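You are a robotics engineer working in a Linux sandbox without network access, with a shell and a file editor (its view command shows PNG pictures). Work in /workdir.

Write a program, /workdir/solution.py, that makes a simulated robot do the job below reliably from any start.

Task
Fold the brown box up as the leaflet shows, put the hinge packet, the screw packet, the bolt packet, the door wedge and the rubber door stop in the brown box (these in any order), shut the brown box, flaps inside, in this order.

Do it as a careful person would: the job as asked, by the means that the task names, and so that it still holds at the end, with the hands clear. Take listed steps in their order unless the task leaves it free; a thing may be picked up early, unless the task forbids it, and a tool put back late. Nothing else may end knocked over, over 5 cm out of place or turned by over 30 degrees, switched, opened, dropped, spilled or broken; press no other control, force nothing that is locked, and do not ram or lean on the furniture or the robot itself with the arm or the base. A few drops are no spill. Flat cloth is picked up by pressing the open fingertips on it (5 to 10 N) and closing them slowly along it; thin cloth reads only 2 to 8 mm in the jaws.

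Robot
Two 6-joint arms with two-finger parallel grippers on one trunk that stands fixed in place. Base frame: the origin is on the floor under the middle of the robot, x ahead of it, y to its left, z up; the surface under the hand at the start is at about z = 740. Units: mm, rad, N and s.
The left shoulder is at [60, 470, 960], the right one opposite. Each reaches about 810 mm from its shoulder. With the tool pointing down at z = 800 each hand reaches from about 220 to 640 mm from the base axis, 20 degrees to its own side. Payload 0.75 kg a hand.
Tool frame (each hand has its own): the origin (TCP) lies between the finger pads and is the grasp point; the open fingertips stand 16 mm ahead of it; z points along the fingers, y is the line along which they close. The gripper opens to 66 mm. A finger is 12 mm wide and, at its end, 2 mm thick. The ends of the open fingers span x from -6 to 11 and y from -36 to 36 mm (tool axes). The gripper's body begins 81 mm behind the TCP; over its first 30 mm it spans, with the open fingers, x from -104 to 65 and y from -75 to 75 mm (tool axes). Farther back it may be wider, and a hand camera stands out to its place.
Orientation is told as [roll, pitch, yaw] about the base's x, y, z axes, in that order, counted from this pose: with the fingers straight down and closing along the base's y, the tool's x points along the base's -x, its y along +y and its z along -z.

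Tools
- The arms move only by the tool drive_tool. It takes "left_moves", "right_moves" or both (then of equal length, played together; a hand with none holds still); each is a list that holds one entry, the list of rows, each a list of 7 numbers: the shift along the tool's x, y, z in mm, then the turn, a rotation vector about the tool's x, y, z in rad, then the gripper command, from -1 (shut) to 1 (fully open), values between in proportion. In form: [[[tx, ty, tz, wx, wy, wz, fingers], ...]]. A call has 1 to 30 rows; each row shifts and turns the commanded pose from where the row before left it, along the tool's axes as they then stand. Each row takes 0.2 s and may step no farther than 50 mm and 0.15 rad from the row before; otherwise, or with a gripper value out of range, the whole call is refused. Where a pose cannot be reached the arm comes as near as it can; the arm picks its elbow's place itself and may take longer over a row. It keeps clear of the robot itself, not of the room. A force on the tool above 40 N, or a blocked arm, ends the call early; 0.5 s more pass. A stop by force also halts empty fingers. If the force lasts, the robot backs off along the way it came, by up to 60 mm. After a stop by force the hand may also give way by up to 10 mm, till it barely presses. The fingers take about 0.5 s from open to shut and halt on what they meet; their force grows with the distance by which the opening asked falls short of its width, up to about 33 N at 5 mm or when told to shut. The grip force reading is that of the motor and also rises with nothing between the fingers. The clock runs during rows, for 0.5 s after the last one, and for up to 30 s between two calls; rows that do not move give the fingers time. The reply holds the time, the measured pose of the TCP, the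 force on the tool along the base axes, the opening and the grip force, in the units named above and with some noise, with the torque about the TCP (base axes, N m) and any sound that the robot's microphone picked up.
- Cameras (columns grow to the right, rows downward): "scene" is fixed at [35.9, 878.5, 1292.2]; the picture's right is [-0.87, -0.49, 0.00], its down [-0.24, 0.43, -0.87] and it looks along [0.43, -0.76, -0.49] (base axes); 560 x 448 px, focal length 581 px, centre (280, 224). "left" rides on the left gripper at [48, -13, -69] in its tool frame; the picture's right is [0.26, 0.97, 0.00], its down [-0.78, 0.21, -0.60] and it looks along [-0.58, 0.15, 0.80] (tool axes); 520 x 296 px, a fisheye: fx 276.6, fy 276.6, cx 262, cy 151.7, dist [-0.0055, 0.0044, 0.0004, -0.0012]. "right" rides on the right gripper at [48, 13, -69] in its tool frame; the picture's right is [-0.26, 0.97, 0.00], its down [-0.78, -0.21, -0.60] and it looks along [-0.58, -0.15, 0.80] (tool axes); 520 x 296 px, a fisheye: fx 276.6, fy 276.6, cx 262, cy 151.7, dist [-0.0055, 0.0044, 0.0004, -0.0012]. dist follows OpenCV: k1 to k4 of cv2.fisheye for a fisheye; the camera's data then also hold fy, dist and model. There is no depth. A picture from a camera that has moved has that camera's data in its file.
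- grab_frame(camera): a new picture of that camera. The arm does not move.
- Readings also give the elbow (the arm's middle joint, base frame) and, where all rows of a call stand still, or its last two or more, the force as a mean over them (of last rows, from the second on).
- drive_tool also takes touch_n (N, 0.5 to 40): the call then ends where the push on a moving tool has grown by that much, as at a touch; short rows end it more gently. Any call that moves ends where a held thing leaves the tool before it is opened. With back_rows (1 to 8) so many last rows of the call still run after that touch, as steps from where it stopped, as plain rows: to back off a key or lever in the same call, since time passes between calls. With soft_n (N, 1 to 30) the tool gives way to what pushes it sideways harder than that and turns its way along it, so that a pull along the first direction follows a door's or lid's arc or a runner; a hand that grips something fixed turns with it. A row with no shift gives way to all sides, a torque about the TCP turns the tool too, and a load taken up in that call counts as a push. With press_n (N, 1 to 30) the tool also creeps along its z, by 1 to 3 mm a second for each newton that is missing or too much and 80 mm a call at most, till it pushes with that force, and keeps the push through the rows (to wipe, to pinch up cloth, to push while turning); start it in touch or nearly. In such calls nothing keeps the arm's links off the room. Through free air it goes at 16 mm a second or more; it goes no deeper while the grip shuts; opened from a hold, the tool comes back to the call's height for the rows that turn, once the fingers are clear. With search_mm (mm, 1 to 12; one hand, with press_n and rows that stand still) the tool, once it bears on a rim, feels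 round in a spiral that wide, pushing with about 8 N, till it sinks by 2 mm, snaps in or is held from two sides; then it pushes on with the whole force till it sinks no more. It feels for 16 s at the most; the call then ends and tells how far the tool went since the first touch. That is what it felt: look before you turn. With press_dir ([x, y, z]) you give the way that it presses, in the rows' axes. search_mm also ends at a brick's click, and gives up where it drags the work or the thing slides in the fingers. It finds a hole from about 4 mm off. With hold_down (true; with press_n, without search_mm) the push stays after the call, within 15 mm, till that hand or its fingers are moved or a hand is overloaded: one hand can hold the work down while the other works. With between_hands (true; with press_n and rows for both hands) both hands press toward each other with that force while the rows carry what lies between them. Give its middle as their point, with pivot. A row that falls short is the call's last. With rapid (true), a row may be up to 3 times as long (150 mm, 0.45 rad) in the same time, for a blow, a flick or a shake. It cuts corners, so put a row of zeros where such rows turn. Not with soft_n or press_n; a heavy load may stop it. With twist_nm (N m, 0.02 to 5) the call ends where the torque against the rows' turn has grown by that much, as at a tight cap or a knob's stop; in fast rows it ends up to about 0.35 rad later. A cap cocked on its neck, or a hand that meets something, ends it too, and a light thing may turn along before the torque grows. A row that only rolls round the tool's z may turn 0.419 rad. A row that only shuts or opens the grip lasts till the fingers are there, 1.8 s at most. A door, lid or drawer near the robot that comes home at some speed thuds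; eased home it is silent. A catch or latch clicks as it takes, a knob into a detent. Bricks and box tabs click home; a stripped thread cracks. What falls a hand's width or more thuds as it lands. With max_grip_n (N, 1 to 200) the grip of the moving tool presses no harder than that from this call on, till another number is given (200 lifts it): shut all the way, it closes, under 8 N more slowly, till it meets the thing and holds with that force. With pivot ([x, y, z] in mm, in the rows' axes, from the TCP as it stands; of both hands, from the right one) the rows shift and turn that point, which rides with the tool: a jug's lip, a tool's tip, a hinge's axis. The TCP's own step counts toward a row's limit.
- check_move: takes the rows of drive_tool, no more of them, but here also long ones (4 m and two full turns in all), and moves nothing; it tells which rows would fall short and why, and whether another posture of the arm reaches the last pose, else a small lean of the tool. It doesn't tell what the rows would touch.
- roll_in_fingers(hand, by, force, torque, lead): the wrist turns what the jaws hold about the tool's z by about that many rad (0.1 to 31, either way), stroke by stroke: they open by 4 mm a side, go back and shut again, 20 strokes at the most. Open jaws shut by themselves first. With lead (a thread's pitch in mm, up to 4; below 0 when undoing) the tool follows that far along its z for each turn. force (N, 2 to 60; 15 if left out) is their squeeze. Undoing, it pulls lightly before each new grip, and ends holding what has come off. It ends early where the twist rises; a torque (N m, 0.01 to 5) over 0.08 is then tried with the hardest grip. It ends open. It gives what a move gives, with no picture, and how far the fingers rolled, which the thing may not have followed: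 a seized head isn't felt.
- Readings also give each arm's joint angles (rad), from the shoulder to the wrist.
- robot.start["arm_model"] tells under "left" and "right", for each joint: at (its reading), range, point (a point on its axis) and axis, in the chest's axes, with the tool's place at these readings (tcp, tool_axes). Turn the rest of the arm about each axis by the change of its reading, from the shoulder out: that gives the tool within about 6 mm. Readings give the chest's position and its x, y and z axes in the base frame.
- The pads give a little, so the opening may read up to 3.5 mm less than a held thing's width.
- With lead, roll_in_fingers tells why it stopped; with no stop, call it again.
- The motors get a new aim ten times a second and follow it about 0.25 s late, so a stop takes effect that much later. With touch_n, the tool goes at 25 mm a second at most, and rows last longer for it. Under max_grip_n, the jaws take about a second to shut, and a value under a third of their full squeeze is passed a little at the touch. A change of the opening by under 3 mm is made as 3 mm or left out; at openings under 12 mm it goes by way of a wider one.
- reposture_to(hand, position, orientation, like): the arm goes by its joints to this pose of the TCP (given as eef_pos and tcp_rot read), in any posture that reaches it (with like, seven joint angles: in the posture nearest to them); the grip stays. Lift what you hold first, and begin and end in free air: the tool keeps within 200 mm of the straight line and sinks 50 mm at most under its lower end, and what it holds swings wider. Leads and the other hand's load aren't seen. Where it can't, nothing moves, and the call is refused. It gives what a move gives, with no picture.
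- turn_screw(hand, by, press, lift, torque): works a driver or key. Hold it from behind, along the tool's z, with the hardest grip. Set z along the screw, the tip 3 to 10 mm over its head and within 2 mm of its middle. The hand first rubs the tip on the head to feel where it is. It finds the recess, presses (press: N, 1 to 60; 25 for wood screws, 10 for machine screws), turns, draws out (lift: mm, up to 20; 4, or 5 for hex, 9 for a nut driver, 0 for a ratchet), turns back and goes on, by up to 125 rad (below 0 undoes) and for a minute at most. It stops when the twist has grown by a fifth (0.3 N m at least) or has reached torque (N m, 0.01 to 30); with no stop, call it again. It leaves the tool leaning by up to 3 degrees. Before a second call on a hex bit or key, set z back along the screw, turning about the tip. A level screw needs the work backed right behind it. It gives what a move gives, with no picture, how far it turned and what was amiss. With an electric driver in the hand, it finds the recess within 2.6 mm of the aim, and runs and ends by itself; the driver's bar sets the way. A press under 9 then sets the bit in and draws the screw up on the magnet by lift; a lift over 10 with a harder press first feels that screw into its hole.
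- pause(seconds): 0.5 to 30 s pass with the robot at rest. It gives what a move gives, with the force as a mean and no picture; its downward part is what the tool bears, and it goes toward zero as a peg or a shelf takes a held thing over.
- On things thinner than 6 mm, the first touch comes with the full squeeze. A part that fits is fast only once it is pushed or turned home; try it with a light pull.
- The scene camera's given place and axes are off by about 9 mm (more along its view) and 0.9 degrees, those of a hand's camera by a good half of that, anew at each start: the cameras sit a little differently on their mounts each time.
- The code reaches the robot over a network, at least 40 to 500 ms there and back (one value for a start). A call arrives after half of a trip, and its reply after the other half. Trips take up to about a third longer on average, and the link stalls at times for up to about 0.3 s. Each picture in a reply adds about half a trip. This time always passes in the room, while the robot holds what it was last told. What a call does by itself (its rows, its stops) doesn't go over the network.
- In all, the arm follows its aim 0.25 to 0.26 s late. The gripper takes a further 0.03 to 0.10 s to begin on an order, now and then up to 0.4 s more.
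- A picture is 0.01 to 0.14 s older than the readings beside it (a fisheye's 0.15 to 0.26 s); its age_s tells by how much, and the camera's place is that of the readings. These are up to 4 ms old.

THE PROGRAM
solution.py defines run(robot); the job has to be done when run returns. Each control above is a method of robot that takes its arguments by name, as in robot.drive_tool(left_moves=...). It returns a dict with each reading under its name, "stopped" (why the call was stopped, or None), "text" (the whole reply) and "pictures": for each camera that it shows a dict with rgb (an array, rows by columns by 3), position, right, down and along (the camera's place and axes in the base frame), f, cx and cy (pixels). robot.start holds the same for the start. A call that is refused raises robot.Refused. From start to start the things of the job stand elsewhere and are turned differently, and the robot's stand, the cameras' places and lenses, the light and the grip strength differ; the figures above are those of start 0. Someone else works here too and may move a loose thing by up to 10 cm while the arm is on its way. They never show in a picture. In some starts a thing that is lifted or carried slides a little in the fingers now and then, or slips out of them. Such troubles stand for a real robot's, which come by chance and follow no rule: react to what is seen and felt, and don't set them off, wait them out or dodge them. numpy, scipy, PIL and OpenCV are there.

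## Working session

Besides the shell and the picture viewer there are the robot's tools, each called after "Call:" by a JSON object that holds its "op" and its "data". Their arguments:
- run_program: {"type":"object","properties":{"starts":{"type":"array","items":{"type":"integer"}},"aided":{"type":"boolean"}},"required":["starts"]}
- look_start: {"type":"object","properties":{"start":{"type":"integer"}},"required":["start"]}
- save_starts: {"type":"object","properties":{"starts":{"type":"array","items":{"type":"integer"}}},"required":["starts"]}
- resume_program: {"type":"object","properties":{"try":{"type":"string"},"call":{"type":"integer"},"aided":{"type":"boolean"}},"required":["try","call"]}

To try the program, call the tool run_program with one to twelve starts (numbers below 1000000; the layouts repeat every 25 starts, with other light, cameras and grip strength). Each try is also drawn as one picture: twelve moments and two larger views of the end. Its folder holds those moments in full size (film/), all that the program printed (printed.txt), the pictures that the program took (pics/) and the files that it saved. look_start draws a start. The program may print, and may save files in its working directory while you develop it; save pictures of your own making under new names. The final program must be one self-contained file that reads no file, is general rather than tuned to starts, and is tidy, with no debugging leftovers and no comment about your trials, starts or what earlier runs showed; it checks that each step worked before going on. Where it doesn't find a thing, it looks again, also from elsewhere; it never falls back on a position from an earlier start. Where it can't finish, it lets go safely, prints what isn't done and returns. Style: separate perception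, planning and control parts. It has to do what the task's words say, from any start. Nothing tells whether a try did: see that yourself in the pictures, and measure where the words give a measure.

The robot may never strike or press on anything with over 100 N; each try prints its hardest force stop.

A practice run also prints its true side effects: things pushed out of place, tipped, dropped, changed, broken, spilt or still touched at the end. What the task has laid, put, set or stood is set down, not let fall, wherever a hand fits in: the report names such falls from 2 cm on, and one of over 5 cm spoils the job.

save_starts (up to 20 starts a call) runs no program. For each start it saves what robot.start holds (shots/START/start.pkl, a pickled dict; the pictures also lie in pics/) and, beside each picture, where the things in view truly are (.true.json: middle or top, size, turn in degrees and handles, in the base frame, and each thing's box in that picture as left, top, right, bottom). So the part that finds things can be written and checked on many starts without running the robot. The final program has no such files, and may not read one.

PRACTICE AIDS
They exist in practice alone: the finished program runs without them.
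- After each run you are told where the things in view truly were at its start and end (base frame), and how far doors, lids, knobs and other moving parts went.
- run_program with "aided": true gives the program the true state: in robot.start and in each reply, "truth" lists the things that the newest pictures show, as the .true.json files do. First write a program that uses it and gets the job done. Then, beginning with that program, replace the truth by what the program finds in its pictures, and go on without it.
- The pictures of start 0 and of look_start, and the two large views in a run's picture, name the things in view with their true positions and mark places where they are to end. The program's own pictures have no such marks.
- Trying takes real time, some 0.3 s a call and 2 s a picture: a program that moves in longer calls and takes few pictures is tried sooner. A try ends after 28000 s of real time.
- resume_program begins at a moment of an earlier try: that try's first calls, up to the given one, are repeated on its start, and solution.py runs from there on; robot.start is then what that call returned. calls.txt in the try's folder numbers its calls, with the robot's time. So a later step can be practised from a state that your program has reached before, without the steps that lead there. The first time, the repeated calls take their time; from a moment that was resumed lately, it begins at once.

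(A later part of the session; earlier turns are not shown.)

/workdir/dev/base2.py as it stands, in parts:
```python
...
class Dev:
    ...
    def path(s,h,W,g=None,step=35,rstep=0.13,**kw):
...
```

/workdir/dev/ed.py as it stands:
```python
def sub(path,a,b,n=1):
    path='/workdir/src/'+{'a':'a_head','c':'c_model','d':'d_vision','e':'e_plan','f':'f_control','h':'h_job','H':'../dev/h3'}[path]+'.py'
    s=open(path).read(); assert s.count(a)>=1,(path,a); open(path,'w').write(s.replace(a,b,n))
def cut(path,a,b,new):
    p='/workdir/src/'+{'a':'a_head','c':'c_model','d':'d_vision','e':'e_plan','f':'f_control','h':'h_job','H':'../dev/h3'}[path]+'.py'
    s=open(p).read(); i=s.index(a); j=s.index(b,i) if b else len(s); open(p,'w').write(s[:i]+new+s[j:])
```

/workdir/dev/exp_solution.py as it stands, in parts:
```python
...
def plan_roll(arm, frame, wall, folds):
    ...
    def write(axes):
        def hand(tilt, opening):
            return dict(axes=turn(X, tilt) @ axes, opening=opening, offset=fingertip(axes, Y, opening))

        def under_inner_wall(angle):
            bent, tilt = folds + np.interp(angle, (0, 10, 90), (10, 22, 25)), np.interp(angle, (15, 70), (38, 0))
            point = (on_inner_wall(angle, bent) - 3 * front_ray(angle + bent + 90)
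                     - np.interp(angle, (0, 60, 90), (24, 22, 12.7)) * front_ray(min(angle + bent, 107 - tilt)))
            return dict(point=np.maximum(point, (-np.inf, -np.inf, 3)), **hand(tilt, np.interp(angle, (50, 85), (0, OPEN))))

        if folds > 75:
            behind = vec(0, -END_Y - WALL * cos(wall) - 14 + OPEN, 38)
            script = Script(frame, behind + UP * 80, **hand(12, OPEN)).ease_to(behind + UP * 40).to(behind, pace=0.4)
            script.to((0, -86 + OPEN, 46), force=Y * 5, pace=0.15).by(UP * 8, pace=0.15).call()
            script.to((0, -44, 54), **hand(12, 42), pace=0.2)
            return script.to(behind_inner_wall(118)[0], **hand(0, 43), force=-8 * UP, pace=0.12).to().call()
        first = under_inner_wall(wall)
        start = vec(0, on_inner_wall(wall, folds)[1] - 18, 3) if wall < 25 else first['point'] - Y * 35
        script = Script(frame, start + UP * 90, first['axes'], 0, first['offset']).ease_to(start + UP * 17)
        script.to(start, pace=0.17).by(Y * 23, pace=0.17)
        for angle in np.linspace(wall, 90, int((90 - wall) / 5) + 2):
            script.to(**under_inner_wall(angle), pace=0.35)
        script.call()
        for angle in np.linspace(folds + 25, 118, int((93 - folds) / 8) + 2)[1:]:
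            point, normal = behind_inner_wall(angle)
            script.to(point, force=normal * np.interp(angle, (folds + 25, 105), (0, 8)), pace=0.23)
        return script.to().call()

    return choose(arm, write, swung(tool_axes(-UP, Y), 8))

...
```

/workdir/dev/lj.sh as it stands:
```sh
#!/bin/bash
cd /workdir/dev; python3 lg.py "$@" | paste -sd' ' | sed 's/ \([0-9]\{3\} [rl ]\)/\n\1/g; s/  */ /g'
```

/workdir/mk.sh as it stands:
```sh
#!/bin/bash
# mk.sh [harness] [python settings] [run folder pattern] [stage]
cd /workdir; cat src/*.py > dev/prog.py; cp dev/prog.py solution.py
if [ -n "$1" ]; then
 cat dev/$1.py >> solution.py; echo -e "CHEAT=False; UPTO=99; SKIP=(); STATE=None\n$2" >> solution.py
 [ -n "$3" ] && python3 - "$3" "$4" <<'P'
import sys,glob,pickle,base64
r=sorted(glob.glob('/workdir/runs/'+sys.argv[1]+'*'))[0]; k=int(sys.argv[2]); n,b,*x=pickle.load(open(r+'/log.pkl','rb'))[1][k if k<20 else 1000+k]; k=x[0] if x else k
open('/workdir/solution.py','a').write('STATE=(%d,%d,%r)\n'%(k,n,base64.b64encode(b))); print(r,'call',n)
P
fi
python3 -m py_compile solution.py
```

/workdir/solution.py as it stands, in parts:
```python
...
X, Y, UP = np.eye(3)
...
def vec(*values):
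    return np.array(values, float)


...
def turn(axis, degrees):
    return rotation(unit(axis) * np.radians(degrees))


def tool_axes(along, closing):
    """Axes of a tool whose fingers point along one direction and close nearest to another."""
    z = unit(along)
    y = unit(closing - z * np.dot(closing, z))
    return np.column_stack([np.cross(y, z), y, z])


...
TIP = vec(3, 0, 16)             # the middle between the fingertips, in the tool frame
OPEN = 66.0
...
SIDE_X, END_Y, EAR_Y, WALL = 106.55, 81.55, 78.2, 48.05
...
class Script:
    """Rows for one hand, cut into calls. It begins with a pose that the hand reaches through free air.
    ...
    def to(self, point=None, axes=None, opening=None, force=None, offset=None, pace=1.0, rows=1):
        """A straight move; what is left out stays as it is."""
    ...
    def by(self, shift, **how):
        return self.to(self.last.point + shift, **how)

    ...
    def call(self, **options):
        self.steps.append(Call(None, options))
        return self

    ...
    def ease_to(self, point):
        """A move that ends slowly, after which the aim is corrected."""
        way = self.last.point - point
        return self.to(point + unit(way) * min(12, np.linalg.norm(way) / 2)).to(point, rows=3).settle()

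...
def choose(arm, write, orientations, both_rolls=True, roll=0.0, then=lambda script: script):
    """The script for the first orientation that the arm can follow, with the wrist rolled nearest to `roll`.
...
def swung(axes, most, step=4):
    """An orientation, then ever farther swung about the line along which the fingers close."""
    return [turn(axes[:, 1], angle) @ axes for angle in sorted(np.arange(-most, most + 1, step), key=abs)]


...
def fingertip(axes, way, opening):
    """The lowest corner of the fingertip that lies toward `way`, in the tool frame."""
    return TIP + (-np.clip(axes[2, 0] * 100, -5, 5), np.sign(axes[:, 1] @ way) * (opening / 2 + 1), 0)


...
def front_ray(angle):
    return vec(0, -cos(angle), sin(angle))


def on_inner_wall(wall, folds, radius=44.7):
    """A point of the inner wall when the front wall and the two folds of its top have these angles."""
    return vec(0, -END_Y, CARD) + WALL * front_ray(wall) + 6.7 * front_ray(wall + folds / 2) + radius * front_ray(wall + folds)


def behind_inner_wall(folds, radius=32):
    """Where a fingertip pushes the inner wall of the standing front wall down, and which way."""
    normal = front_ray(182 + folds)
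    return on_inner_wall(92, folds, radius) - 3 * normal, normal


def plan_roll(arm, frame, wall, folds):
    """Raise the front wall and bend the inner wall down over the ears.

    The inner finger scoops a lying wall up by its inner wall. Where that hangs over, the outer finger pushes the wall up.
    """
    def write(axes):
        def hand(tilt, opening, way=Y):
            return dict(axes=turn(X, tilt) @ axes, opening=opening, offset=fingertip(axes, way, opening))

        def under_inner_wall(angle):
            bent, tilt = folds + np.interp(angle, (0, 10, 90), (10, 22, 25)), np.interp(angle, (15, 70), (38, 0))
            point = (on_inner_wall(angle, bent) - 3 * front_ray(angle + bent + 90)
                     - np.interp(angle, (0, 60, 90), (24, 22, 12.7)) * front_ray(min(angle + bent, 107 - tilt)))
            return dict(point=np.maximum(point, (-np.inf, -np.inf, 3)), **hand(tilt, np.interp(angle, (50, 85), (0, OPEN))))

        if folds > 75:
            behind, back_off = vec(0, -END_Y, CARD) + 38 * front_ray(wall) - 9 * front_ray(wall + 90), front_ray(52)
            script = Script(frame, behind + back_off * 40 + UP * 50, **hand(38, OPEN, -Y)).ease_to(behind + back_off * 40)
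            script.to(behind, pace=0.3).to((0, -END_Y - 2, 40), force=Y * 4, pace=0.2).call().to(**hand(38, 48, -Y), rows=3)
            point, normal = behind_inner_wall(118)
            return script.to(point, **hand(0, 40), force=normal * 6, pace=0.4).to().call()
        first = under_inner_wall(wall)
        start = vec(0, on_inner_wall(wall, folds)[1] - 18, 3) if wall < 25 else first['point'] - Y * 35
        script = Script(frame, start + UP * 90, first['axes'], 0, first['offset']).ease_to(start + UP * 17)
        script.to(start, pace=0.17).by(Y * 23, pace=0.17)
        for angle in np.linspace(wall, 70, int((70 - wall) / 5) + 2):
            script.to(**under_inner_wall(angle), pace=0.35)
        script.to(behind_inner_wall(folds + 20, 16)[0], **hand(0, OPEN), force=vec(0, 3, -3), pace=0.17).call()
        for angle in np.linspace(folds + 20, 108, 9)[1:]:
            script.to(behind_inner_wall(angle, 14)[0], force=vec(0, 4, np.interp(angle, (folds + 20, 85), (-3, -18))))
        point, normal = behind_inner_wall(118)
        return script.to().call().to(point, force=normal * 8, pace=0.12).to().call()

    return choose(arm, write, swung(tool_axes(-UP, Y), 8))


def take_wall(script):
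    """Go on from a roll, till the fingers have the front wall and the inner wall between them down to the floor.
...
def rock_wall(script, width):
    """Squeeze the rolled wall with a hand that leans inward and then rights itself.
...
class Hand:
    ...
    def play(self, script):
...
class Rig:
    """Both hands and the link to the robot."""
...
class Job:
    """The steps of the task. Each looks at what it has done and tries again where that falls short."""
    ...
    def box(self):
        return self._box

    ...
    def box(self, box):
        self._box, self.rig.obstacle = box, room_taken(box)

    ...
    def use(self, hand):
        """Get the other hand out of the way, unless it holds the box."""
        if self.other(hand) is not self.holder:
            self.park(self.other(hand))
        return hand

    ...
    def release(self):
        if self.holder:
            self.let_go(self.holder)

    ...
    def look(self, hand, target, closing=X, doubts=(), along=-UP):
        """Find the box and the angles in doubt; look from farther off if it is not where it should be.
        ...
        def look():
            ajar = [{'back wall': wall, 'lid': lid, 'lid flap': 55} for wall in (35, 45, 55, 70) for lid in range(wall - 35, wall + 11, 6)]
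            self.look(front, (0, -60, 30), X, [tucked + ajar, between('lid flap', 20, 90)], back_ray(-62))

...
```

```bash
cd /workdir; for s in 31 47 34; do echo "== $s"; awk '/== 5/{p=1} /== 6/{p=0} p' runs/073_start$s/out.txt | cut -c1-170 | head -24; done; awk '/== 5/{p=1} /== 6/{p=0} p' runs/070_start49/out.txt | head -12
```

```text
== 31
== 5 roll the front wall call 243 t 672.2 real 1381 cpu 89
253 l 400,58,-180 d[-3.  6.] 1 s0.98/188 *fw -0/-0 *wt 6/5 *iw 2/6
262 l 403,56,-179 d[-3.  5.] 1 s0.98/180 *fw -0/-0 *wt 13/6 *iw 4/14
271 l 404,52,-179 d[-3.  7.] 1 s0.98/158 *fw -2/-0 *wt 26/8 *iw 9/26
278 l 405,53,-179 d[-4.  6.] 1 s0.98/110 
rolling the front wall till its tabs click home: the inner wall has jammed between the fingers
293 l 407,44,-179 d[-3.  7.] 1 s0.99/166 *fw 50/51 *wt 43/12 *iw 45/76
298 l 409,46,-179 d[-3.  9.] 1 s0.98/81 iw 45/76
   ! 302 stopped in row 11 (left hand): the held thing left the tool; the commanded pose is now the measured one None
rolling the front wall till its tabs click home: the inner wall has jammed between the fingers
314 l 409,30,-179 d[-3.  8.] 1 s0.99/166 *fw 50/52 *wt 43/10 *iw 45/78
320 l 398,60,179 d[-3.  6.] 1 s0.99/137 wt 44/10 iw 46/78
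328 l 401,61,179 d[-4.  8.] 1 s0.98/81 iw 46/78
   ! 332 stopped in row 11 (left hand): the held thing left the tool; the commanded pose is now the measured one None
348 l 402,52,179 d[-3.  8.] 1 s0.99/166 *fw 50/52 *wt 41/14 *iw 52/80
355 l 404,52,179 d[-4.  9.] 1 s0.98/81 iw 52/80
rolling the front wall till its tabs click home: the inner wall has jammed between the fingers
369 l 403,43,179 d[-3.  8.] 1 s0.99/162 *fw 50/52 *wt 40/10 *iw 50/80
374 l 404,44,179 d[-3.  9.] 1 s0.98/76 iw 50/80
rolling the front wall till its tabs click home: the inner wall has jammed between the fingers
388 l 404,35,179 d[-2.  8.] 0 s0.99/163 *fw 49/52 *wt 40/10 *iw 51/80
394 l 398,61,180 d[-2.  7.] 1 s0.99/126 wt 40/10 iw 51/80
400 l 401,62,180 d[-4.  8.] 1 s0.98/84 iw 51/80
   ! 405 stopped in row 11 (left hand): the held thing left the tool; the commanded pose is now the measured one None
== 47
== 5 roll the front wall call 258 t 621.0 real 1370 cpu 92
269 l 393,61,180 d[1. 3.] 1 s0.99/199 *fw -0/-0 *wt 6/7 *iw 3/5
278 l 394,61,180 d[1. 3.] 0 s0.96/186 *fw -2/-0 *wt 19/9 *iw 7/12
287 l 396,53,179 d[1. 3.] 1 s0.95/179 *fw 0/-0 *wt 30/11 *iw 8/26
292 l 398,56,179 d[-0.  3.] 1 s0.98/124 
   ! 298 stopped in row 11 (left hand): the held thing left the tool; the commanded pose is now the measured one None
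315 l 399,48,179 d[0. 3.] 1 s0.99/189 *fw 51/52 *wt 40/16 *iw 53/78
321 l 400,51,179 d[1. 3.] 1 s0.98/96 iw 53/78
341 l 401,47,180 d[0. 3.] 0 s0.99/184 *fw 50/52 *wt 42/16 *iw 53/79
346 l 402,49,179 d[-0.  3.] 1 s0.96/98 iw 53/79
365 l 407,46,-180 d[1. 3.] 1 s0.99/188 *fw 51/52 *wt 38/16 *iw 61/80
370 l 408,48,-180 d[1. 3.] 1 s0.97/95 iw 61/80
389 l 413,40,-180 d[0. 3.] 1 s0.99/187 *fw 50/52 *wt 41/16 *iw 53/80
394 l 414,42,-180 d[0. 4.] 1 s0.97/96 iw 53/80
413 l 417,34,-179 d[1. 3.] 0 s0.99/186 *fw 51/52 *wt 42/16 *iw 52/80
419 l 400,61,-180 d[0. 4.] 1 s0.97/144 wt 42/16 iw 53/80
425 l 401,63,-180 d[-0.  3.] 1 s0.98/98 iw 53/80
   ! 429 stopped in row 11 (left hand): the held thing left the tool; the commanded pose is now the measured one None
445 l 406,57,-179 d[-0.  3.] 1 s0.99/186 *fw 51/52 *wt 37/16 *iw 60/80
450 l 407,59,-179 d[1. 3.] 1 s0.97/96 iw 60/80
471 l 411,54,-178 d[1. 3.] 0 s0.99/188 *fw 51/52 *wt 38/16 *iw 61/80
476 l 413,56,-179 d[0. 3.] 1 s0.97/90 iw 61/80
495 l 417,47,-178 d[0. 3.] 1 s0.99/185 *fw 50/52 *wt 37/16 *iw 61/80
501 l 418,47,-178 d[-1.  3.] 1 s0.97/93 iw 60/80
== 34
== 5 roll the front wall call 218 t 561.5 real 1255 cpu 89
228 l 400,59,180 d[-4. -1.] -1 s0.95/182 *fw 1/-0 *wt 3/9 *iw 1/-1
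237 l 402,58,180 d[-5. -1.] -1 s0.95/173 *fw 1/-0 *wt 7/15 *iw 2/-1
246 l 404,56,180 d[-4. -2.] -1 s0.94/164 *fw 0/-0 *wt 11/18 *iw 3/-1
251 l 407,60,180 d[-5. -2.] -1 s0.95/114 
   ! 256 stopped in row 6 (left hand): the force on the tool passed its limit at 40 N (the readings are from after the  None
rolling the front wall till its tabs click home: stopped in row 6 (left hand): the force on the tool passed its limit at 40 N (the readings are from after the stop); the 
262 l 408,58,179 d[-4. -1.] -0 s0.95/186 *fw 37/36 *wt 39/50 *iw 19/8
269 l 413,63,179 d[-5. -1.] -0 s0.98/95 iw 20/8
   ! 275 stopped in row 11 (left hand): the held thing left the tool; the commanded pose is now the measured one None
288 l 413,63,179 d[-3. -1.] -0 s0.97/164 *fw 90/90 *wt 88/79 *iw 93/100 rfe 85/90 fle 85/90
   ! 291 None click, click
293 l 413,63,179 d[-3. -0.] -0 s0.98/165 *fw 89/89 *wt 90/89 *iw 94/90 rfe 85/90 fle 85/90
== 5 roll the front wall call 222 t 583.8 real 1290 cpu 96
232 l 399,57,180 d[-3.  4.] 0 s0.96/190 *fw 1/-0 *wt 5/7 *iw 1/5
241 l 401,55,180 d[-4.  4.] 0 s0.95/173 *fw -1/-0 *wt 18/10 *iw 6/13
251 l 400,48,180 d[-3.  4.] 0 s0.99/165 *fw -2/-0 *wt 26/11 *iw 9/23
257 l 402,51,180 d[-3.  4.] 0 s0.97/124 
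   ! 262 stopped in row 11 (left hand): the held thing left the tool; the commanded pose is now the measured one None
   ! 263 stopped in row 1 (left hand): the held thing left the tool; the commanded pose is now the measured one None
280 l 402,45,-179 d[-2.  5.] 0 s0.99/186 *fw 52/52 *wt 41/26 *iw 61/76
287 l 406,49,-179 d[-4.  5.] 0 s0.98/95 iw 61/76
308 l 406,43,-178 d[-2.  4.] 0 s0.99/185 *fw 52/52 *wt 40/26 *iw 62/77
314 l 407,46,-178 d[-2.  4.] 0 s0.97/96 iw 62/77
334 l 413,33,-178 d[-3.  5.] 1 s0.99/186 *fw 52/52 *wt 42/24 *iw 58/77
```

```bash
cd /workdir; python3 - <<'P'
import sys; sys.path.insert(0,'dev')
from ed import *
cut('e',"        for angle in np.linspace(wall, 70, int((70 - wall) / 5) + 2):","    return choose(arm, write, swung(tool_axes(-UP, Y), 8))\n\n\ndef take_wall",
'''        for angle in np.linspace(wall, 90, int((90 - wall) / 5) + 2):
            script.to(**under_inner_wall(angle), pace=0.35)
        script.call()
        for angle in np.linspace(folds + 25, 118, int(max(0, 93 - folds) / 8) + 2)[1:]:
            point, normal = behind_inner_wall(angle)
            script.to(point, force=normal * np.interp(angle, (min(folds + 25, 100), 105), (0, 8)), pace=0.23)
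        return script.to().call()

''')
sub('e',"        if folds > 75:\n","        if wall > 25 and folds > 75:\n")
sub('e',"def plan_roll(arm",'''def plan_crimp(arm, frame, folds):
    """Pinch the narrow top of the lying front wall upright, the inner fingertip in its first crease, and bend it over.

    Otherwise the weaker of its two creases takes all the bending.
    """
    def write(axes):
        def hand(tilt, opening):
            return dict(axes=turn(X, tilt) @ axes, opening=opening, offset=fingertip(axes, -Y, opening))

        start = vec(0, on_inner_wall(0, folds)[1] - 18, 3)
        script = Script(frame, start + UP * 90, **hand(38, OPEN)).ease_to(start + UP * 17)
        script.to(start, pace=0.17).to((0, -165, 3), pace=0.17).to((0, -150, 5), **hand(0, 45), pace=0.5).call()
        script.to((0, -138, 3), **hand(0, 16), force=-6 * UP, pace=0.1).to(force=-18 * UP)
        script.to((0, -130, 3), **hand(0, 0), rows=4).to(rows=2).call()
        script.to(**hand(-30, 0), pace=0.6).to(rows=2).to(**hand(-5, 0)).call()
        return script.to(opening=OPEN, offset=TIP, force=0 * UP, rows=3).by(UP * 70).call()

    return choose(arm, write, swung(tool_axes(-UP, Y), 8))


def plan_roll(arm''')
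P
cat > dev/x7.py <<'P'
def exp(self):
    hand=self.front; Rig.ROWS=3
    hinges = ('front wall', 'wall top', 'inner wall')
    folds=self.angle('wall top')+self.angle('inner wall')
    hand.play(plan_crimp(hand.arm,self.box.pose,folds))
    Rig.ROWS=30
    options = [dict(zip(hinges, (0, total * 0.8, total * 0.2))) for total in range(0, 91, 4)]
    self.look(hand, (0, -140, 0), X, [options], -UP + Y * 0.3)
    folds=self.angle('wall top')+self.angle('inner wall'); Rig.ROWS=4
    hand.play(plan_roll(hand.arm,self.box.pose,self.angle('front wall'),folds))
    hand.play(take_wall(hand.script(self.box.pose)))
    Rig.ROWS=30; self.release(); Rig.ROWS=4
    self.use(hand).play(rock_wall(hand.script(self.box.pose),23))
    Rig.ROWS=30
Job.steps=lambda self:[(0,0)]*5+[('exp',lambda:exp(self))]
Job.recover=lambda self:None
P
./mk.sh h3 "SPY={5:WALLS}; UPTO=6" 070_start49 257; cat dev/x7.py >> solution.py
```

```text
/workdir/runs/070_start49 call 257
```

Call:
{"op": "resume_program", "data": {"try": "070_start49", "call": 257, "aided": true}}

```text
start 49: the program ran to its end; ended at 780 s after 119 calls; force stops 0; side effects: kit box is still touched; picture: runs/074_start49/film.png
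truly, at the start (base frame, mm): brown box middle [458.0, 38.0, 741.0], turned 165.0 degrees; hinge packet middle [429.0, 379.0, 749.0], turned 146.0 degrees; brown box inside top [458.0, 37.0, 743.0], turned 165.0 degrees; screw packet middle [535.0, 305.0, 750.0], turned -151.0 degrees; bolt packet middle [244.0, 422.0, 749.0], turned 70.0 degrees; door wedge middle [395.0, -388.0, 750.0], turned -118.0 degrees; rubber door stop middle [582.0, -386.0, 750.0], turned -121.0 degrees; brown box right front ear middle [360.0, 176.0, 741.0], turned to -0.0 degrees (shut 90.0, open 0.0); brown box inner wall middle [499.0, 193.0, 741.0], turned to -0.0 degrees (shut 90.0, open 0.0); brown box wall top middle [492.0, 167.0, 741.0], turned to -0.0 degrees (shut 90.0, open 0.0); brown box front wall middle [485.0, 141.0, 741.0], turned to -0.0 degrees (shut 90.0, open 0.0); brown box right side middle [332.0, 72.0, 741.0], turned to 0.0 degrees (shut 90.0, open 0.0); brown box right back ear middle [305.0, -29.0, 741.0], turned to 0.0 degrees (shut 90.0, open 0.0); brown box right lid wing middle [288.0, -133.0, 741.0], turned to 0.0 degrees (shut 90.0, open 0.0); brown box left front ear middle [612.0, 109.0, 741.0], turned to -0.0 degrees (shut 90.0, open 0.0); brown box back wall middle [431.0, -64.0, 741.0], turned to -0.0 degrees (shut 90.0, open 0.0)
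truly, at the end (base frame, mm): brown box middle [401.0, 59.0, 741.0], turned 180.0 degrees; hinge packet middle [429.0, 379.0, 749.0], turned 146.0 degrees; brown box inside top [401.0, 57.0, 743.0], turned 180.0 degrees; screw packet middle [535.0, 305.0, 750.0], turned -151.0 degrees; bolt packet middle [294.0, 424.0, 749.0], turned 90.0 degrees; door wedge middle [399.0, -419.0, 750.0], turned 180.0 degrees; rubber door stop middle [582.0, -386.0, 750.0], turned -121.0 degrees; brown box front wall middle [402.0, 165.0, 742.0], turned to 0.0 degrees (shut 90.0, open 0.0); brown box wall top middle [402.0, 191.0, 744.0], turned to 39.5 degrees (shut 90.0, open 0.0); brown box inner wall middle [402.0, 202.0, 768.0], turned to 29.9 degrees (shut 90.0, open 0.0); brown box left front ear middle [481.0, 140.0, 768.0], turned to 83.5 degrees (shut 90.0, open 0.0); brown box right front ear middle [323.0, 141.0, 767.0], turned to 84.3 degrees (shut 90.0, open 0.0); brown box left side middle [510.0, 58.0, 766.0], turned to 85.2 degrees (shut 90.0, open 0.0); brown box right side middle [293.0, 60.0, 766.0], turned to 86.4 degrees (shut 90.0, open 0.0); brown box left back ear middle [482.0, -22.0, 768.0], turned to 84.0 degrees (shut 90.0, open 0.0); brown box right back ear middle [319.0, -21.0, 767.0], turned to 84.6 degrees (shut 90.0, open 0.0)
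truly, parts that move: brown box right front ear turns from 90 (shut) to 0 (open) degrees: -0 at the start, -0 to 84.5 on the way, 84.3 at the end; brown box inner wall turns from 90 (shut) to 0 (open) degrees: -0 at the start, -0 to 55.7 on the way, 29.9 at the end; brown box wall top turns from 90 (shut) to 0 (open) degrees: -0 at the start, -0 to 74.5 on the way, 39.5 at the end; brown box front wall turns from 90 (shut) to 0 (open) degrees: -0 at the start, -0.3 to 11.3 on the way, 0 at the end; brown box right side turns from 90 (shut) to 0 (open) degrees: 0 at the start, 0 to 86.5 on the way, 86.4 at the end; brown box right back ear turns from 90 (shut) to 0 (open) degrees: 0 at the start, 0 to 84.7 on the way, 84.6 at the end; brown box right lid wing turns from 90 (shut) to 0 (open) degrees: 0 at the start, 0 to 0 on the way, 0 at the end; brown box left front ear turns from 90 (shut) to 0 (open) degrees: -0 at the start, -0 to 83.7 on the way, 83.5 at the end
```

```bash
cd /workdir; d=$(ls -d runs/* | tail -1); echo $d; cat $d/out.txt | cut -c1-170; dev/lj.sh $(basename $d) 257 400 l
```

```text
runs/074_start49
start 23:26:52
== 5 exp call 257 t None real 0 cpu 1
312 l 404,49,179 d[-4.  5.] 1 s0.81/115 *fw -1/-0 *wt 53/? *iw 14/?
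== end call 376 t 779.5 real 278 cpu 3 rows 213
258 l [5 -177 154] [68 -158 163] z[5 10] F[0 1 1] w65.5 g0 -> 399,55,741 y180 t0 fw0.1
260 l [10 -177 135] [61 -141 155] z[7 19] F[-1 1 2] w65.5 g0 -> 399,55,741 y180 t0 iw23.1
262 l [9 -178 116] [42 -130 146] z[6 28] F[-2 1 2] w65.5 g0 -> 399,55,741 y180 t0 iw23.1 wt11.0 fw0.1
264 l [3 -185 98] [12 -133 137] z[2 36] F[-1 -0 2] w65.5 g0 -> 399,55,741 y180 t0 iw23.1 wt11.0 fw0.0
266 l [1 -189 32] [1 -137 72] z[-0 38] F[-1 1 2] w65.5 g0 -> 399,55,741 y180 t0 iw23.1 wt11.0 fw0.0
268 l [2 -189 20] [2 -137 60] z[-0 37] F[1 0 3] w65.5 g0 -> 399,55,741 y180 t0 iw23.1 wt11.0 fw0.0
270 l [-2 -189 3] [-2 -137 43] z[-0 38] F[5 -1 4] w65.5 g0 -> 399,55,741 y180 t0 iw23.1 wt11.0 fw0.0
272 l [-2 -175 3] [-2 -124 43] z[-1 38] F[4 -3 2] w65.5 g0 -> 399,55,741 y180 t0 iw23.1 wt11.0 fw0.0
274 l [-3 -166 3] [-3 -112 40] z[-1 35] F[2 -2 -1] w65.5 g0 -> 399,55,741 y180 t0 iw23.1 wt11.0 fw0.0
276 l [-3 -159 4] [-3 -107 28] z[-0 24] F[3 -3 -1] w57.4 g0 -> 399,55,741 y180 t0 iw23.7 wt11.7 fw1.3
278 l [-3 -158 2] [-4 -108 15] z[-0 14] F[6 -6 2] w52.0 g1 -> 399,55,741 y180 t0 iw29.4 wt14.6 fw1.3
280 l [-4 -156 2] [-4 -109 5] z[0 3] F[5 -8 3] w47.0 g2 -> 399,55,741 y180 t0 wt18.2 iw37.3 fw1.7
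282 l [-4 -155 5] [-4 -111 5] z[0 0] F[7 -8 7] w44.0 g0 -> 399,55,741 y180 t0 wt21.2 iw40.2 fw1.5
284 l [-5 -145 4] [-5 -117 4] z[-0 1] F[-4 0 11] w27.7 g1 -> 399,55,741 y180 t0 iw50.5 wt25.1 fw-0.1
286 l [-5 -139 4] [-5 -121 4] z[-0 1] F[-1 -1 15] w17.7 g7 -> 399,55,741 y180 t0 iw54.8 wt27.7 fw-0.1
288 l [-5 -139 4] [-5 -123 4] z[-0 1] F[-0 -3 24] w16.1 g12 -> 399,54,741 y180 t0 iw54.8 wt28.1 fw-0.2
290 l [-5 -137 4] [-5 -132 4] z[0 0] F[0 -4 27] w5.7 g31 -> 399,54,741 y180 t0 iw55.2 wt34.4 fw-0.3
292 l [-5 -137 4] [-5 -132 4] z[0 0] F[-1 -3 26] w5.6 g32 -> 399,54,741 y180 t0 iw55.2 wt34.4 fw-0.3
294 l [-5 -136 5] [-5 -131 4] z[0 -12] F[8 -10 28] w5.5 g32 -> 399,54,741 y180 t0 iw55.7 wt47.5 fw-0.2
296 l [-5 -135 6] [-5 -130 4] z[1 -24] F[7 -10 29] w5.0 g32 -> 399,54,741 y180 t0 iw54.7 wt62.8 fw-0.3
298 l [-5 -134 7] [-5 -130 4] z[1 -29] F[6 -11 31] w4.5 g32 -> 399,54,741 y180 t0 iw51.0 wt71.4 fw-0.3
300 l [-5 -135 6] [-5 -131 6] z[-0 -11] F[-3 -1 20] w3.5 g32 -> 399,54,741 y180 t0 iw42.2 wt63.4 fw-0.2
302 l [-5 -135 6] [-5 -132 6] z[-0 -5] F[-2 -2 20] w3.3 g32 -> 399,54,741 y180 t0 iw40.5 wt59.2 fw-0.2
304 l [-4 -164 8] [-5 -128 4] z[1 -6] F[4 -10 17] w36.9 g0 -> 399,54,741 y180 t0 iw30.7 wt36.0 fw-0.2
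306 l [-1 -162 35] [-0 -97 30] z[1 -5] F[-0 0 -3] w65.5 g0 -> 400,54,741 y180 t0 iw30.6 wt35.9 fw-0.0
308 l [-1 -162 70] [0 -97 65] z[1 -4] F[1 0 -3] w65.5 g0 -> 400,54,741 y180 t0 iw30.6 wt35.9 fw-0.0
310 l [-7 -237 148] [59 -238 148] z[0 17] F[-6 3 -0] w65.5 g0 -> 400,54,741 y180 t0 fw-0.0
312 look [403.6 48.8 738.7] 179 {'front wall': -1, 'wall top': 53, 'inner wall': 14}
313 l [24 -213 132] [24 -213 132] z[2 25] F[5 -2 -1] w0.0 g25 -> 400,54,741 y180 t0 iw30.6
315 l [16 -190 114] [16 -190 114] z[2 31] F[5 -1 1] w0.0 g26 -> 400,54,741 y180 t0 iw30.6 wt35.9 fw-0.0
317 l [2 -173 96] [2 -173 96] z[0 37] F[4 -1 2] w0.0 g25 -> 400,54,741 y180 t0 iw30.6 wt35.9 fw-0.0
319 l [-1 -171 26] [-1 -171 26] z[-0 38] F[3 -0 3] w0.0 g26 -> 400,54,741 y180 t0 iw30.6 wt35.9 fw-0.0
321 l [-2 -171 18] [-2 -171 18] z[-1 38] F[3 -1 3] w0.0 g26 -> 400,54,741 y180 t0 iw30.6 wt35.9 fw-0.0
323 l [-1 -172 2] [-1 -172 2] z[-1 38] F[8 -7 10] w0.0 g25 -> 400,54,741 y180 t0 iw30.6 wt35.9 fw-0.0
325 l [0 -146 9] [0 -146 9] z[-0 38] F[1 -1 -4] w0.0 g24 -> 400,54,741 y180 t0 iw30.7 wt36.5 fw2.2
327 l [-7 -126 36] [-7 -126 36] z[-1 38] F[1 -5 -3] w0.0 g26 -> 400,54,741 y180 t0 iw45.4 wt63.9 fw6.7
329 l [-6 -116 42] [-6 -116 42] z[-1 31] F[1 -6 -4] w0.0 g26 -> 400,54,741 y180 t0 iw48.4 wt70.0 fw11.3
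331 l [-5 -104 48] [-5 -104 48] z[-0 25] F[4 -7 -0] w0.0 g25 -> 400,54,741 y180 t0 iw50.6 wt74.5 fw9.7
333 l [0 -88 50] [0 -88 50] z[0 18] F[5 -5 2] w0.0 g25 -> 400,54,741 y180 t0 iw29.9 fw-0.0 wt39.7
335 l [-0 -85 48] [-0 -77 49] z[0 11] F[5 -5 1] w8.0 g0 -> 400,54,741 y180 t0 fw-0.0 iw29.9 wt39.7
337 l [0 -94 46] [1 -68 48] z[1 5] F[4 -6 1] w25.9 g0 -> 400,54,741 y180 t0 fw-0.0 iw29.9 wt39.7
339 l [1 -102 46] [1 -54 47] z[0 0] F[4 -5 1] w47.9 g0 -> 400,54,741 y180 t0 fw-0.0 iw29.9 wt39.7
341 l [0 -103 39] [1 -37 39] z[1 0] F[5 -5 2] w66.0 g0 -> 400,54,741 y180 t0 fw-0.0 iw29.9 wt39.7
343 l [2 -123 30] [3 -57 29] z[2 -1] F[-0 1 2] w66.0 g0 -> 400,54,741 y180 t0 fw-0.0 iw29.9 wt39.7
345 l [3 -126 26] [4 -60 23] z[2 -2] F[-1 1 3] w66.0 g0 -> 400,54,741 y180 t0 fw-0.0 iw29.9 wt39.7
347 l [1 -104 21] [1 -66 20] z[2 -2] F[3 -2 1] w38.0 g0 -> 400,54,741 y180 t0 fw-0.0 wt39.7 iw29.9
349 l [0 -95 15] [0 -69 14] z[1 -1] F[-2 1 1] w26.6 g0 -> 400,54,741 y180 t0 fw-0.0 wt39.7 iw29.9
351 l [1 -91 12] [1 -71 12] z[1 -1] F[-3 2 1] w19.8 g0 -> 400,54,741 y180 t0 fw-0.0 wt39.7 iw29.9
353 l [3 -87 4] [3 -65 4] z[1 -0] F[6 -6 7] w22.6 g0 -> 400,54,741 y180 t0 fw-0.0 wt39.7 iw29.9
355 l [2 -89 4] [3 -64 4] z[1 -0] F[4 -6 8] w24.8 g0 -> 400,53,741 y180 t0 fw0.0 wt39.7 iw29.9
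357 l [2 -88 4] [3 -64 4] z[1 -0] F[4 -6 8] w24.8 g0 -> 401,53,741 y180 t0 fw0.0 wt39.7 iw29.9
359 l [2 -88 4] [2 -63 4] z[1 -0] F[4 -6 7] w24.8 g0 -> 401,52,741 y180 t0 fw0.0 wt39.7 iw29.9
361 l [2 -88 4] [2 -63 4] z[1 -0] F[3 -5 8] w24.8 g0 -> 401,52,741 y180 t0 fw0.0 wt39.7 iw29.9
363 l [2 -88 4] [2 -63 4] z[1 -0] F[4 -4 8] w24.8 g0 -> 401,52,741 y180 t0 fw0.0 wt39.7 iw29.9
365 l [2 -88 4] [2 -63 4] z[1 -0] F[5 -6 8] w24.8 g0 -> 401,52,741 y180 t0 fw0.0 wt39.7 iw29.9
367 l [1 -88 7] [1 -62 4] z[1 -7] F[7 -9 15] w26.9 g0 -> 401,51,741 y180 t0 fw0.0 wt39.6 iw29.9
369 l [1 -89 8] [1 -61 4] z[1 -8] F[9 -9 19] w28.6 g0 -> 402,51,741 y180 t0 fw0.0 wt39.6 iw29.9
371 l [2 -71 4] [2 -71 4] z[0 -6] F[-4 8 4] w0.0 g25 -> 401,59,741 y180 t0 fw0.0 wt39.5 iw29.9
373 l [2 -71 4] [2 -71 4] z[0 -1] F[-6 6 4] w0.0 g25 -> 401,59,741 y180 t0 fw0.0 wt39.5 iw29.9
375 l [2 -72 4] [2 -72 4] z[0 2] F[-5 6 4] w0.0 g25 -> 401,59,741 y180 t0 fw0.0 wt39.5 iw29.9
```

```bash
cd /workdir; python3 - <<'P'
import sys; sys.path.insert(0,'dev')
from ed import *
cut('e',"def plan_crimp(arm","def plan_roll(arm",'''def plan_crimp(arm, frame, folds):
    """Pinch the narrow top of the lying front wall and bend it over, then lift the wall by it.

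    Without the pinch, the weaker of the top's two creases would take all the bending.
    """
    def write(axes):
        def hand(tilt, opening):
            return dict(axes=turn(X, tilt) @ axes, opening=opening, offset=fingertip(axes, -Y, opening))

        def top(wall):
            return vec(0, -END_Y - 3, 5) + WALL * front_ray(wall)

        start = vec(0, on_inner_wall(0, folds)[1] - 18, 3)
        script = Script(frame, start + UP * 90, **hand(38, OPEN)).ease_to(start + UP * 17)
        script.to(start, pace=0.17).to((0, -165, 3), pace=0.17).to((0, -150, 5), **hand(0, 45), pace=0.5).call()
        script.to((0, -138, 3), **hand(0, 16), force=-6 * UP, pace=0.1).to(force=Y * 4 - UP * 16)
        script.to((0, -130, 3), **hand(0, 0), rows=4).to(rows=2).call()
        script.to(**hand(-32, 0), pace=0.6).to(rows=2).to(top(0), **hand(-22, 0), force=0 * UP).call()
        for wall in np.linspace(0, 75, 11)[1:]:
            script.to(top(wall))
        script.to(rows=2).to(top(55), pace=0.3).to(top(38), **hand(-10, 0), pace=0.3).call()
        return script.to(opening=44, offset=TIP, rows=3).by(UP * 70).call()

    return choose(arm, write, swung(tool_axes(-UP, Y), 8))


''')
P
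cat > dev/x7.py <<'P'
def exp(self):
    hand=self.front; Rig.ROWS=4
    hinges = ('front wall', 'wall top', 'inner wall')
    folds=self.angle('wall top')+self.angle('inner wall')
    hand.play(plan_crimp(hand.arm,self.box.pose,folds))
    Rig.ROWS=30
    options = [dict(zip(hinges, (wall, total * share, total * (1 - share)))) for wall in range(0, 61, 10)
               for total, share in ((15, 0.9), (30, 0.8), (50, 0.7), (75, 0.6), (100, 0.5), (115, 0.45))]
    self.look(hand, (0, -110, 30), doubts=[options])
    folds=self.angle('wall top')+self.angle('inner wall'); Rig.ROWS=4
    hand.play(plan_roll(hand.arm,self.box.pose,self.angle('front wall'),folds))
    hand.play(take_wall(hand.script(self.box.pose)))
    Rig.ROWS=30; self.release(); Rig.ROWS=4
    self.use(hand).play(rock_wall(hand.script(self.box.pose),23))
    Rig.ROWS=30
Job.steps=lambda self:[(0,0)]*5+[('exp',lambda:exp(self))]
Job.recover=lambda self:None
P
./mk.sh h3 "SPY={5:WALLS}; UPTO=6" 070_start49 257; cat dev/x7.py >> solution.py
```

```text
/workdir/runs/070_start49 call 257
```

Call:
{"op": "resume_program", "data": {"try": "070_start49", "call": 257, "aided": true}}

```text
start 49: the program ran to its end; ended at 779 s after 111 calls; force stops 0; side effects: kit box inner is still touched; picture: runs/075_start49/film.png
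truly, at the start (base frame, mm): brown box middle [458.0, 38.0, 741.0], turned 165.0 degrees; hinge packet middle [429.0, 379.0, 749.0], turned 146.0 degrees; brown box inside top [458.0, 37.0, 743.0], turned 165.0 degrees; screw packet middle [535.0, 305.0, 750.0], turned -151.0 degrees; bolt packet middle [244.0, 422.0, 749.0], turned 70.0 degrees; door wedge middle [395.0, -388.0, 750.0], turned -118.0 degrees; rubber door stop middle [582.0, -386.0, 750.0], turned -121.0 degrees; brown box right front ear middle [360.0, 176.0, 741.0], turned to -0.0 degrees (shut 90.0, open 0.0); brown box inner wall middle [499.0, 193.0, 741.0], turned to -0.0 degrees (shut 90.0, open 0.0); brown box wall top middle [492.0, 167.0, 741.0], turned to -0.0 degrees (shut 90.0, open 0.0); brown box front wall middle [485.0, 141.0, 741.0], turned to -0.0 degrees (shut 90.0, open 0.0); brown box right side middle [332.0, 72.0, 741.0], turned to 0.0 degrees (shut 90.0, open 0.0); brown box right back ear middle [305.0, -29.0, 741.0], turned to 0.0 degrees (shut 90.0, open 0.0); brown box right lid wing middle [288.0, -133.0, 741.0], turned to 0.0 degrees (shut 90.0, open 0.0); brown box left front ear middle [612.0, 109.0, 741.0], turned to -0.0 degrees (shut 90.0, open 0.0); brown box back wall middle [431.0, -64.0, 741.0], turned to -0.0 degrees (shut 90.0, open 0.0)
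truly, at the end (base frame, mm): brown box middle [399.0, 51.0, 742.0], turned 180.0 degrees; hinge packet middle [429.0, 379.0, 749.0], turned 146.0 degrees; brown box inside top [399.0, 49.0, 743.0], turned 180.0 degrees; screw packet middle [535.0, 305.0, 750.0], turned -151.0 degrees; bolt packet middle [294.0, 424.0, 749.0], turned 90.0 degrees; door wedge middle [399.0, -419.0, 750.0], turned 180.0 degrees; rubber door stop middle [582.0, -386.0, 750.0], turned -121.0 degrees; brown box inner wall middle [400.0, 151.0, 747.0], turned to 43.6 degrees (shut 90.0, open 0.0); brown box front wall middle [400.0, 157.0, 744.0], turned to 5.0 degrees (shut 90.0, open 0.0); brown box wall top middle [400.0, 177.0, 748.0], turned to 137.9 degrees (shut 90.0, open 0.0); brown box left front ear middle [481.0, 122.0, 768.0], turned to 104.2 degrees (shut 90.0, open 0.0); brown box right front ear middle [319.0, 122.0, 768.0], turned to 104.3 degrees (shut 90.0, open 0.0); brown box left side middle [509.0, 50.0, 766.0], turned to 83.7 degrees (shut 90.0, open 0.0); brown box right side middle [291.0, 51.0, 766.0], turned to 84.7 degrees (shut 90.0, open 0.0); brown box left back ear middle [482.0, -31.0, 768.0], turned to 83.9 degrees (shut 90.0, open 0.0); brown box right back ear middle [317.0, -30.0, 768.0], turned to 84.5 degrees (shut 90.0, open 0.0)
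truly, parts that move: brown box right front ear turns from 90 (shut) to 0 (open) degrees: -0 at the start, -0 to 104.3 on the way, 104.3 at the end; brown box inner wall turns from 90 (shut) to 0 (open) degrees: -0 at the start, -0 to 54 on the way, 43.6 at the end; brown box wall top turns from 90 (shut) to 0 (open) degrees: -0 at the start, -0 to 137.9 on the way, 137.9 at the end; brown box front wall turns from 90 (shut) to 0 (open) degrees: -0 at the start, -0.3 to 58.9 on the way, 5 at the end; brown box right side turns from 90 (shut) to 0 (open) degrees: 0 at the start, 0 to 86.5 on the way, 84.7 at the end; brown box right back ear turns from 90 (shut) to 0 (open) degrees: 0 at the start, 0 to 84.7 on the way, 84.5 at the end; brown box right lid wing turns from 90 (shut) to 0 (open) degrees: 0 at the start, 0 to 0 on the way, 0 at the end; brown box left front ear turns from 90 (shut) to 0 (open) degrees: -0 at the start, -0 to 104.2 on the way, 104.2 at the end
```

```bash
cd /workdir; d=$(ls -d runs/* | tail -1); echo $d; cat $d/out.txt | cut -c1-170; dev/lj.sh $(basename $d) 274 400 l
```

```text
runs/075_start49
start 23:35:28
== 5 exp call 257 t None real 0 cpu 1
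310 l 402,51,180 d[-3.  3.] 0 s0.93/82 *fw 39/27 *wt 37/? *iw 16/?
== end call 368 t 779.0 real 271 cpu 4 rows 216
274 l [-3 -157 2] [-3 -107 12] z[-0 11] F[4 -6 3] w50.9 g1 -> 399,55,741 y180 t0 iw31.9 wt15.6 fw1.7
276 l [-4 -155 4] [-4 -110 5] z[0 1] F[7 -9 7] w45.2 g0 -> 399,55,741 y180 t0 wt21.1 iw40.2 fw1.3
278 l [-4 -140 4] [-4 -117 4] z[-0 1] F[-3 0 11] w22.9 g2 -> 399,55,741 y180 t0 iw53.9 wt27.4 fw-0.1
280 l [-5 -139 4] [-5 -120 4] z[-0 1] F[-1 -5 24] w18.5 g8 -> 399,55,741 y180 t0 iw54.0 wt28.7 fw-0.2
282 l [-5 -137 4] [-5 -131 4] z[-0 1] F[2 -9 26] w5.6 g32 -> 399,54,741 y180 t0 iw51.9 wt37.8 fw-0.3
284 l [-5 -137 4] [-5 -131 4] z[-0 1] F[1 -8 25] w5.5 g32 -> 399,54,741 y180 t0 iw52.0 wt37.8 fw-0.2
286 l [-5 -135 5] [-5 -130 4] z[0 -15] F[7 -14 27] w5.2 g32 -> 399,54,741 y180 t0 iw52.1 wt55.3 fw-0.2
288 l [-5 -132 6] [-5 -129 5] z[0 -31] F[8 -15 30] w3.7 g32 -> 399,54,741 y180 t0 iw39.8 wt86.4 fw-0.3
290 l [-5 -131 7] [-5 -129 5] z[0 -27] F[-3 -1 12] w3.0 g32 -> 399,54,741 y180 t0 iw34.0 wt90.5 fw-0.2
292 l [-5 -132 7] [-5 -129 6] z[-0 -21] F[-7 6 1] w3.0 g32 -> 399,54,741 y180 t0 iw33.0 wt84.7 fw-0.1
294 l [-4 -129 22] [-4 -126 21] z[0 -21] F[-4 1 -8] w2.8 g32 -> 399,54,741 y180 t0 iw29.7 wt69.5 fw18.4
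296 l [-4 -116 41] [-4 -114 40] z[1 -22] F[6 -9 -2] w2.5 g32 -> 399,54,741 y180 t0 iw20.9 wt50.6 fw45.4
298 l [-4 -107 48] [-4 -104 47] z[1 -23] F[7 -14 3] w2.3 g32 -> 399,54,741 y180 t0 iw15.6 wt42.5 fw58.9
300 l [-4 -119 38] [-4 -117 37] z[1 -18] F[-9 6 -3] w2.3 g32 -> 399,54,741 y180 t0 iw16.5 wt54.4 fw40.2
302 l [-4 -124 32] [-4 -122 32] z[0 -9] F[-8 5 -3] w2.3 g32 -> 399,54,741 y180 t0 iw16.7 wt54.0 fw32.2
304 l [-0 -145 70] [0 -102 62] z[0 -9] F[-1 0 -4] w44.3 g0 -> 399,54,741 y180 t0 iw22.8 wt48.1 fw27.2
306 l [-1 -144 105] [-1 -100 98] z[1 -9] F[-1 0 -3] w44.3 g0 -> 399,54,741 y180 t0 iw22.8 wt48.1 fw27.2
308 l [-6 -159 199] [60 -161 200] z[1 1] F[-5 6 -1] w66.0 g0 -> 399,54,741 y180 t0 fw27.2
310 look [402.4 51.2 738.4] 180 {'front wall': 39, 'wall top': 37, 'inner wall': 16}
311 l [24 -148 184] [24 -148 184] z[2 8] F[-1 0 2] w0.0 g25 -> 399,54,741 y180 t0 iw22.8 fw27.2
313 l [16 -140 166] [16 -140 166] z[2 15] F[-1 1 1] w0.0 g25 -> 399,54,741 y180 t0 iw22.8 fw27.2
315 l [3 -136 149] [3 -136 149] z[1 21] F[-1 1 2] w0.0 g26 -> 399,54,741 y180 t0 iw22.8 wt48.0 fw27.2
317 l [-2 -137 80] [-2 -137 80] z[-0 22] F[-1 1 2] w0.0 g25 -> 399,54,741 y180 t0 iw22.8 wt48.0 fw27.2
319 l [-2 -138 72] [-2 -138 72] z[-0 22] F[-2 1 3] w0.0 g25 -> 399,54,741 y180 t0 iw22.8 wt48.0 fw27.2
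321 l [-1 -133 54] [-1 -133 54] z[0 22] F[4 -3 2] w0.0 g25 -> 399,54,741 y180 t0 iw22.8 wt48.0 fw27.2
323 l [-2 -107 54] [-2 -107 54] z[0 22] F[5 -6 2] w0.0 g25 -> 399,54,741 y180 t0 iw33.0 wt63.1 fw36.5
325 l [-2 -97 57] [-2 -97 57] z[0 16] F[5 -6 2] w0.0 g25 -> 399,54,741 y180 t0 iw33.8 wt66.2 fw45.3
327 l [-3 -100 56] [-3 -86 58] z[0 9] F[5 -7 3] w13.9 g0 -> 399,54,741 y180 t0 iw36.6 wt71.4 fw47.8
329 l [-3 -105 58] [-3 -74 59] z[0 3] F[5 -6 3] w31.7 g0 -> 399,54,741 y180 t0 iw38.3 wt73.6 fw48.7
331 l [-2 -113 54] [-1 -48 55] z[0 0] F[5 -7 3] w65.9 g1 -> 399,54,741 y180 t0 iw32.8 fw27.0 wt59.8
333 l [-1 -109 52] [-1 -43 52] z[0 0] F[5 -7 3] w65.9 g1 -> 399,54,741 y180 t0 iw35.6 fw27.0 wt67.0
335 l [1 -124 33] [1 -58 31] z[2 -1] F[0 -1 5] w66.0 g1 -> 399,54,741 y180 t0 iw37.6 fw8.7 wt69.8
337 l [0 -129 28] [0 -63 26] z[2 -2] F[-1 -1 4] w66.0 g1 -> 399,54,741 y180 t0 iw35.5 fw8.4 wt63.1
339 l [-2 -113 22] [-3 -74 21] z[2 -2] F[4 -8 8] w38.9 g3 -> 399,54,741 y180 t0 iw43.3 fw9.4 wt108.1
341 l [-5 -103 18] [-5 -76 17] z[1 -1] F[-1 -3 7] w27.2 g2 -> 399,54,741 y180 t0 iw44.4 fw7.7 wt122.3
343 l [-6 -97 15] [-6 -76 15] z[1 -1] F[-3 -1 6] w20.4 g2 -> 399,54,741 y180 t0 iw44.8 fw7.4 wt127.4
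345 l [-5 -94 7] [-5 -70 7] z[0 -0] F[5 -10 14] w24.4 g3 -> 399,54,741 y180 t0 iw44.9 fw-0.0 wt137.1
347 l [-5 -93 8] [-5 -69 8] z[1 -0] F[4 -9 13] w24.2 g2 -> 399,53,741 y180 t0 iw44.5 fw-0.0 wt137.5
349 l [-5 -93 8] [-5 -69 8] z[0 -0] F[4 -8 12] w24.2 g3 -> 399,53,741 y180 t0 iw44.5 fw-0.0 wt137.5
351 l [-5 -93 8] [-5 -68 8] z[0 -0] F[5 -7 12] w24.2 g3 -> 399,53,742 y180 t0 iw44.4 fw-0.0 wt137.5
353 l [-5 -93 8] [-5 -68 8] z[0 -0] F[3 -7 12] w24.2 g2 -> 399,53,742 y180 t0 iw44.4 fw-0.0 wt137.5
355 l [-5 -92 8] [-5 -68 8] z[0 -0] F[3 -8 13] w24.2 g2 -> 399,52,742 y180 t0 iw44.4 fw-0.0 wt137.6
357 l [-5 -92 8] [-5 -68 8] z[0 -0] F[2 -7 12] w24.2 g2 -> 399,52,742 y180 t0 iw44.3 fw-0.0 wt137.6
359 l [-5 -92 7] [-5 -65 4] z[0 -6] F[4 -7 14] w27.8 g2 -> 399,52,742 y180 t0 iw44.3 fw0.0 wt137.6
361 l [-6 -93 8] [-6 -65 4] z[0 -8] F[5 -9 18] w28.7 g0 -> 399,52,741 y180 t0 iw44.3 fw2.2 wt137.1
363 l [-6 -76 7] [-6 -76 7] z[-0 -6] F[-6 5 8] w0.0 g25 -> 400,51,742 y180 t0 iw43.6 fw4.5 wt137.9
365 l [-5 -76 7] [-5 -76 7] z[-0 -1] F[-6 5 7] w0.0 g25 -> 400,51,742 y180 t0 iw43.6 fw5.0 wt137.9
367 l [-5 -76 7] [-5 -76 7] z[-0 2] F[-6 5 6] w0.0 g24 -> 400,51,742 y180 t0 iw43.6 fw5.0 wt137.9
```

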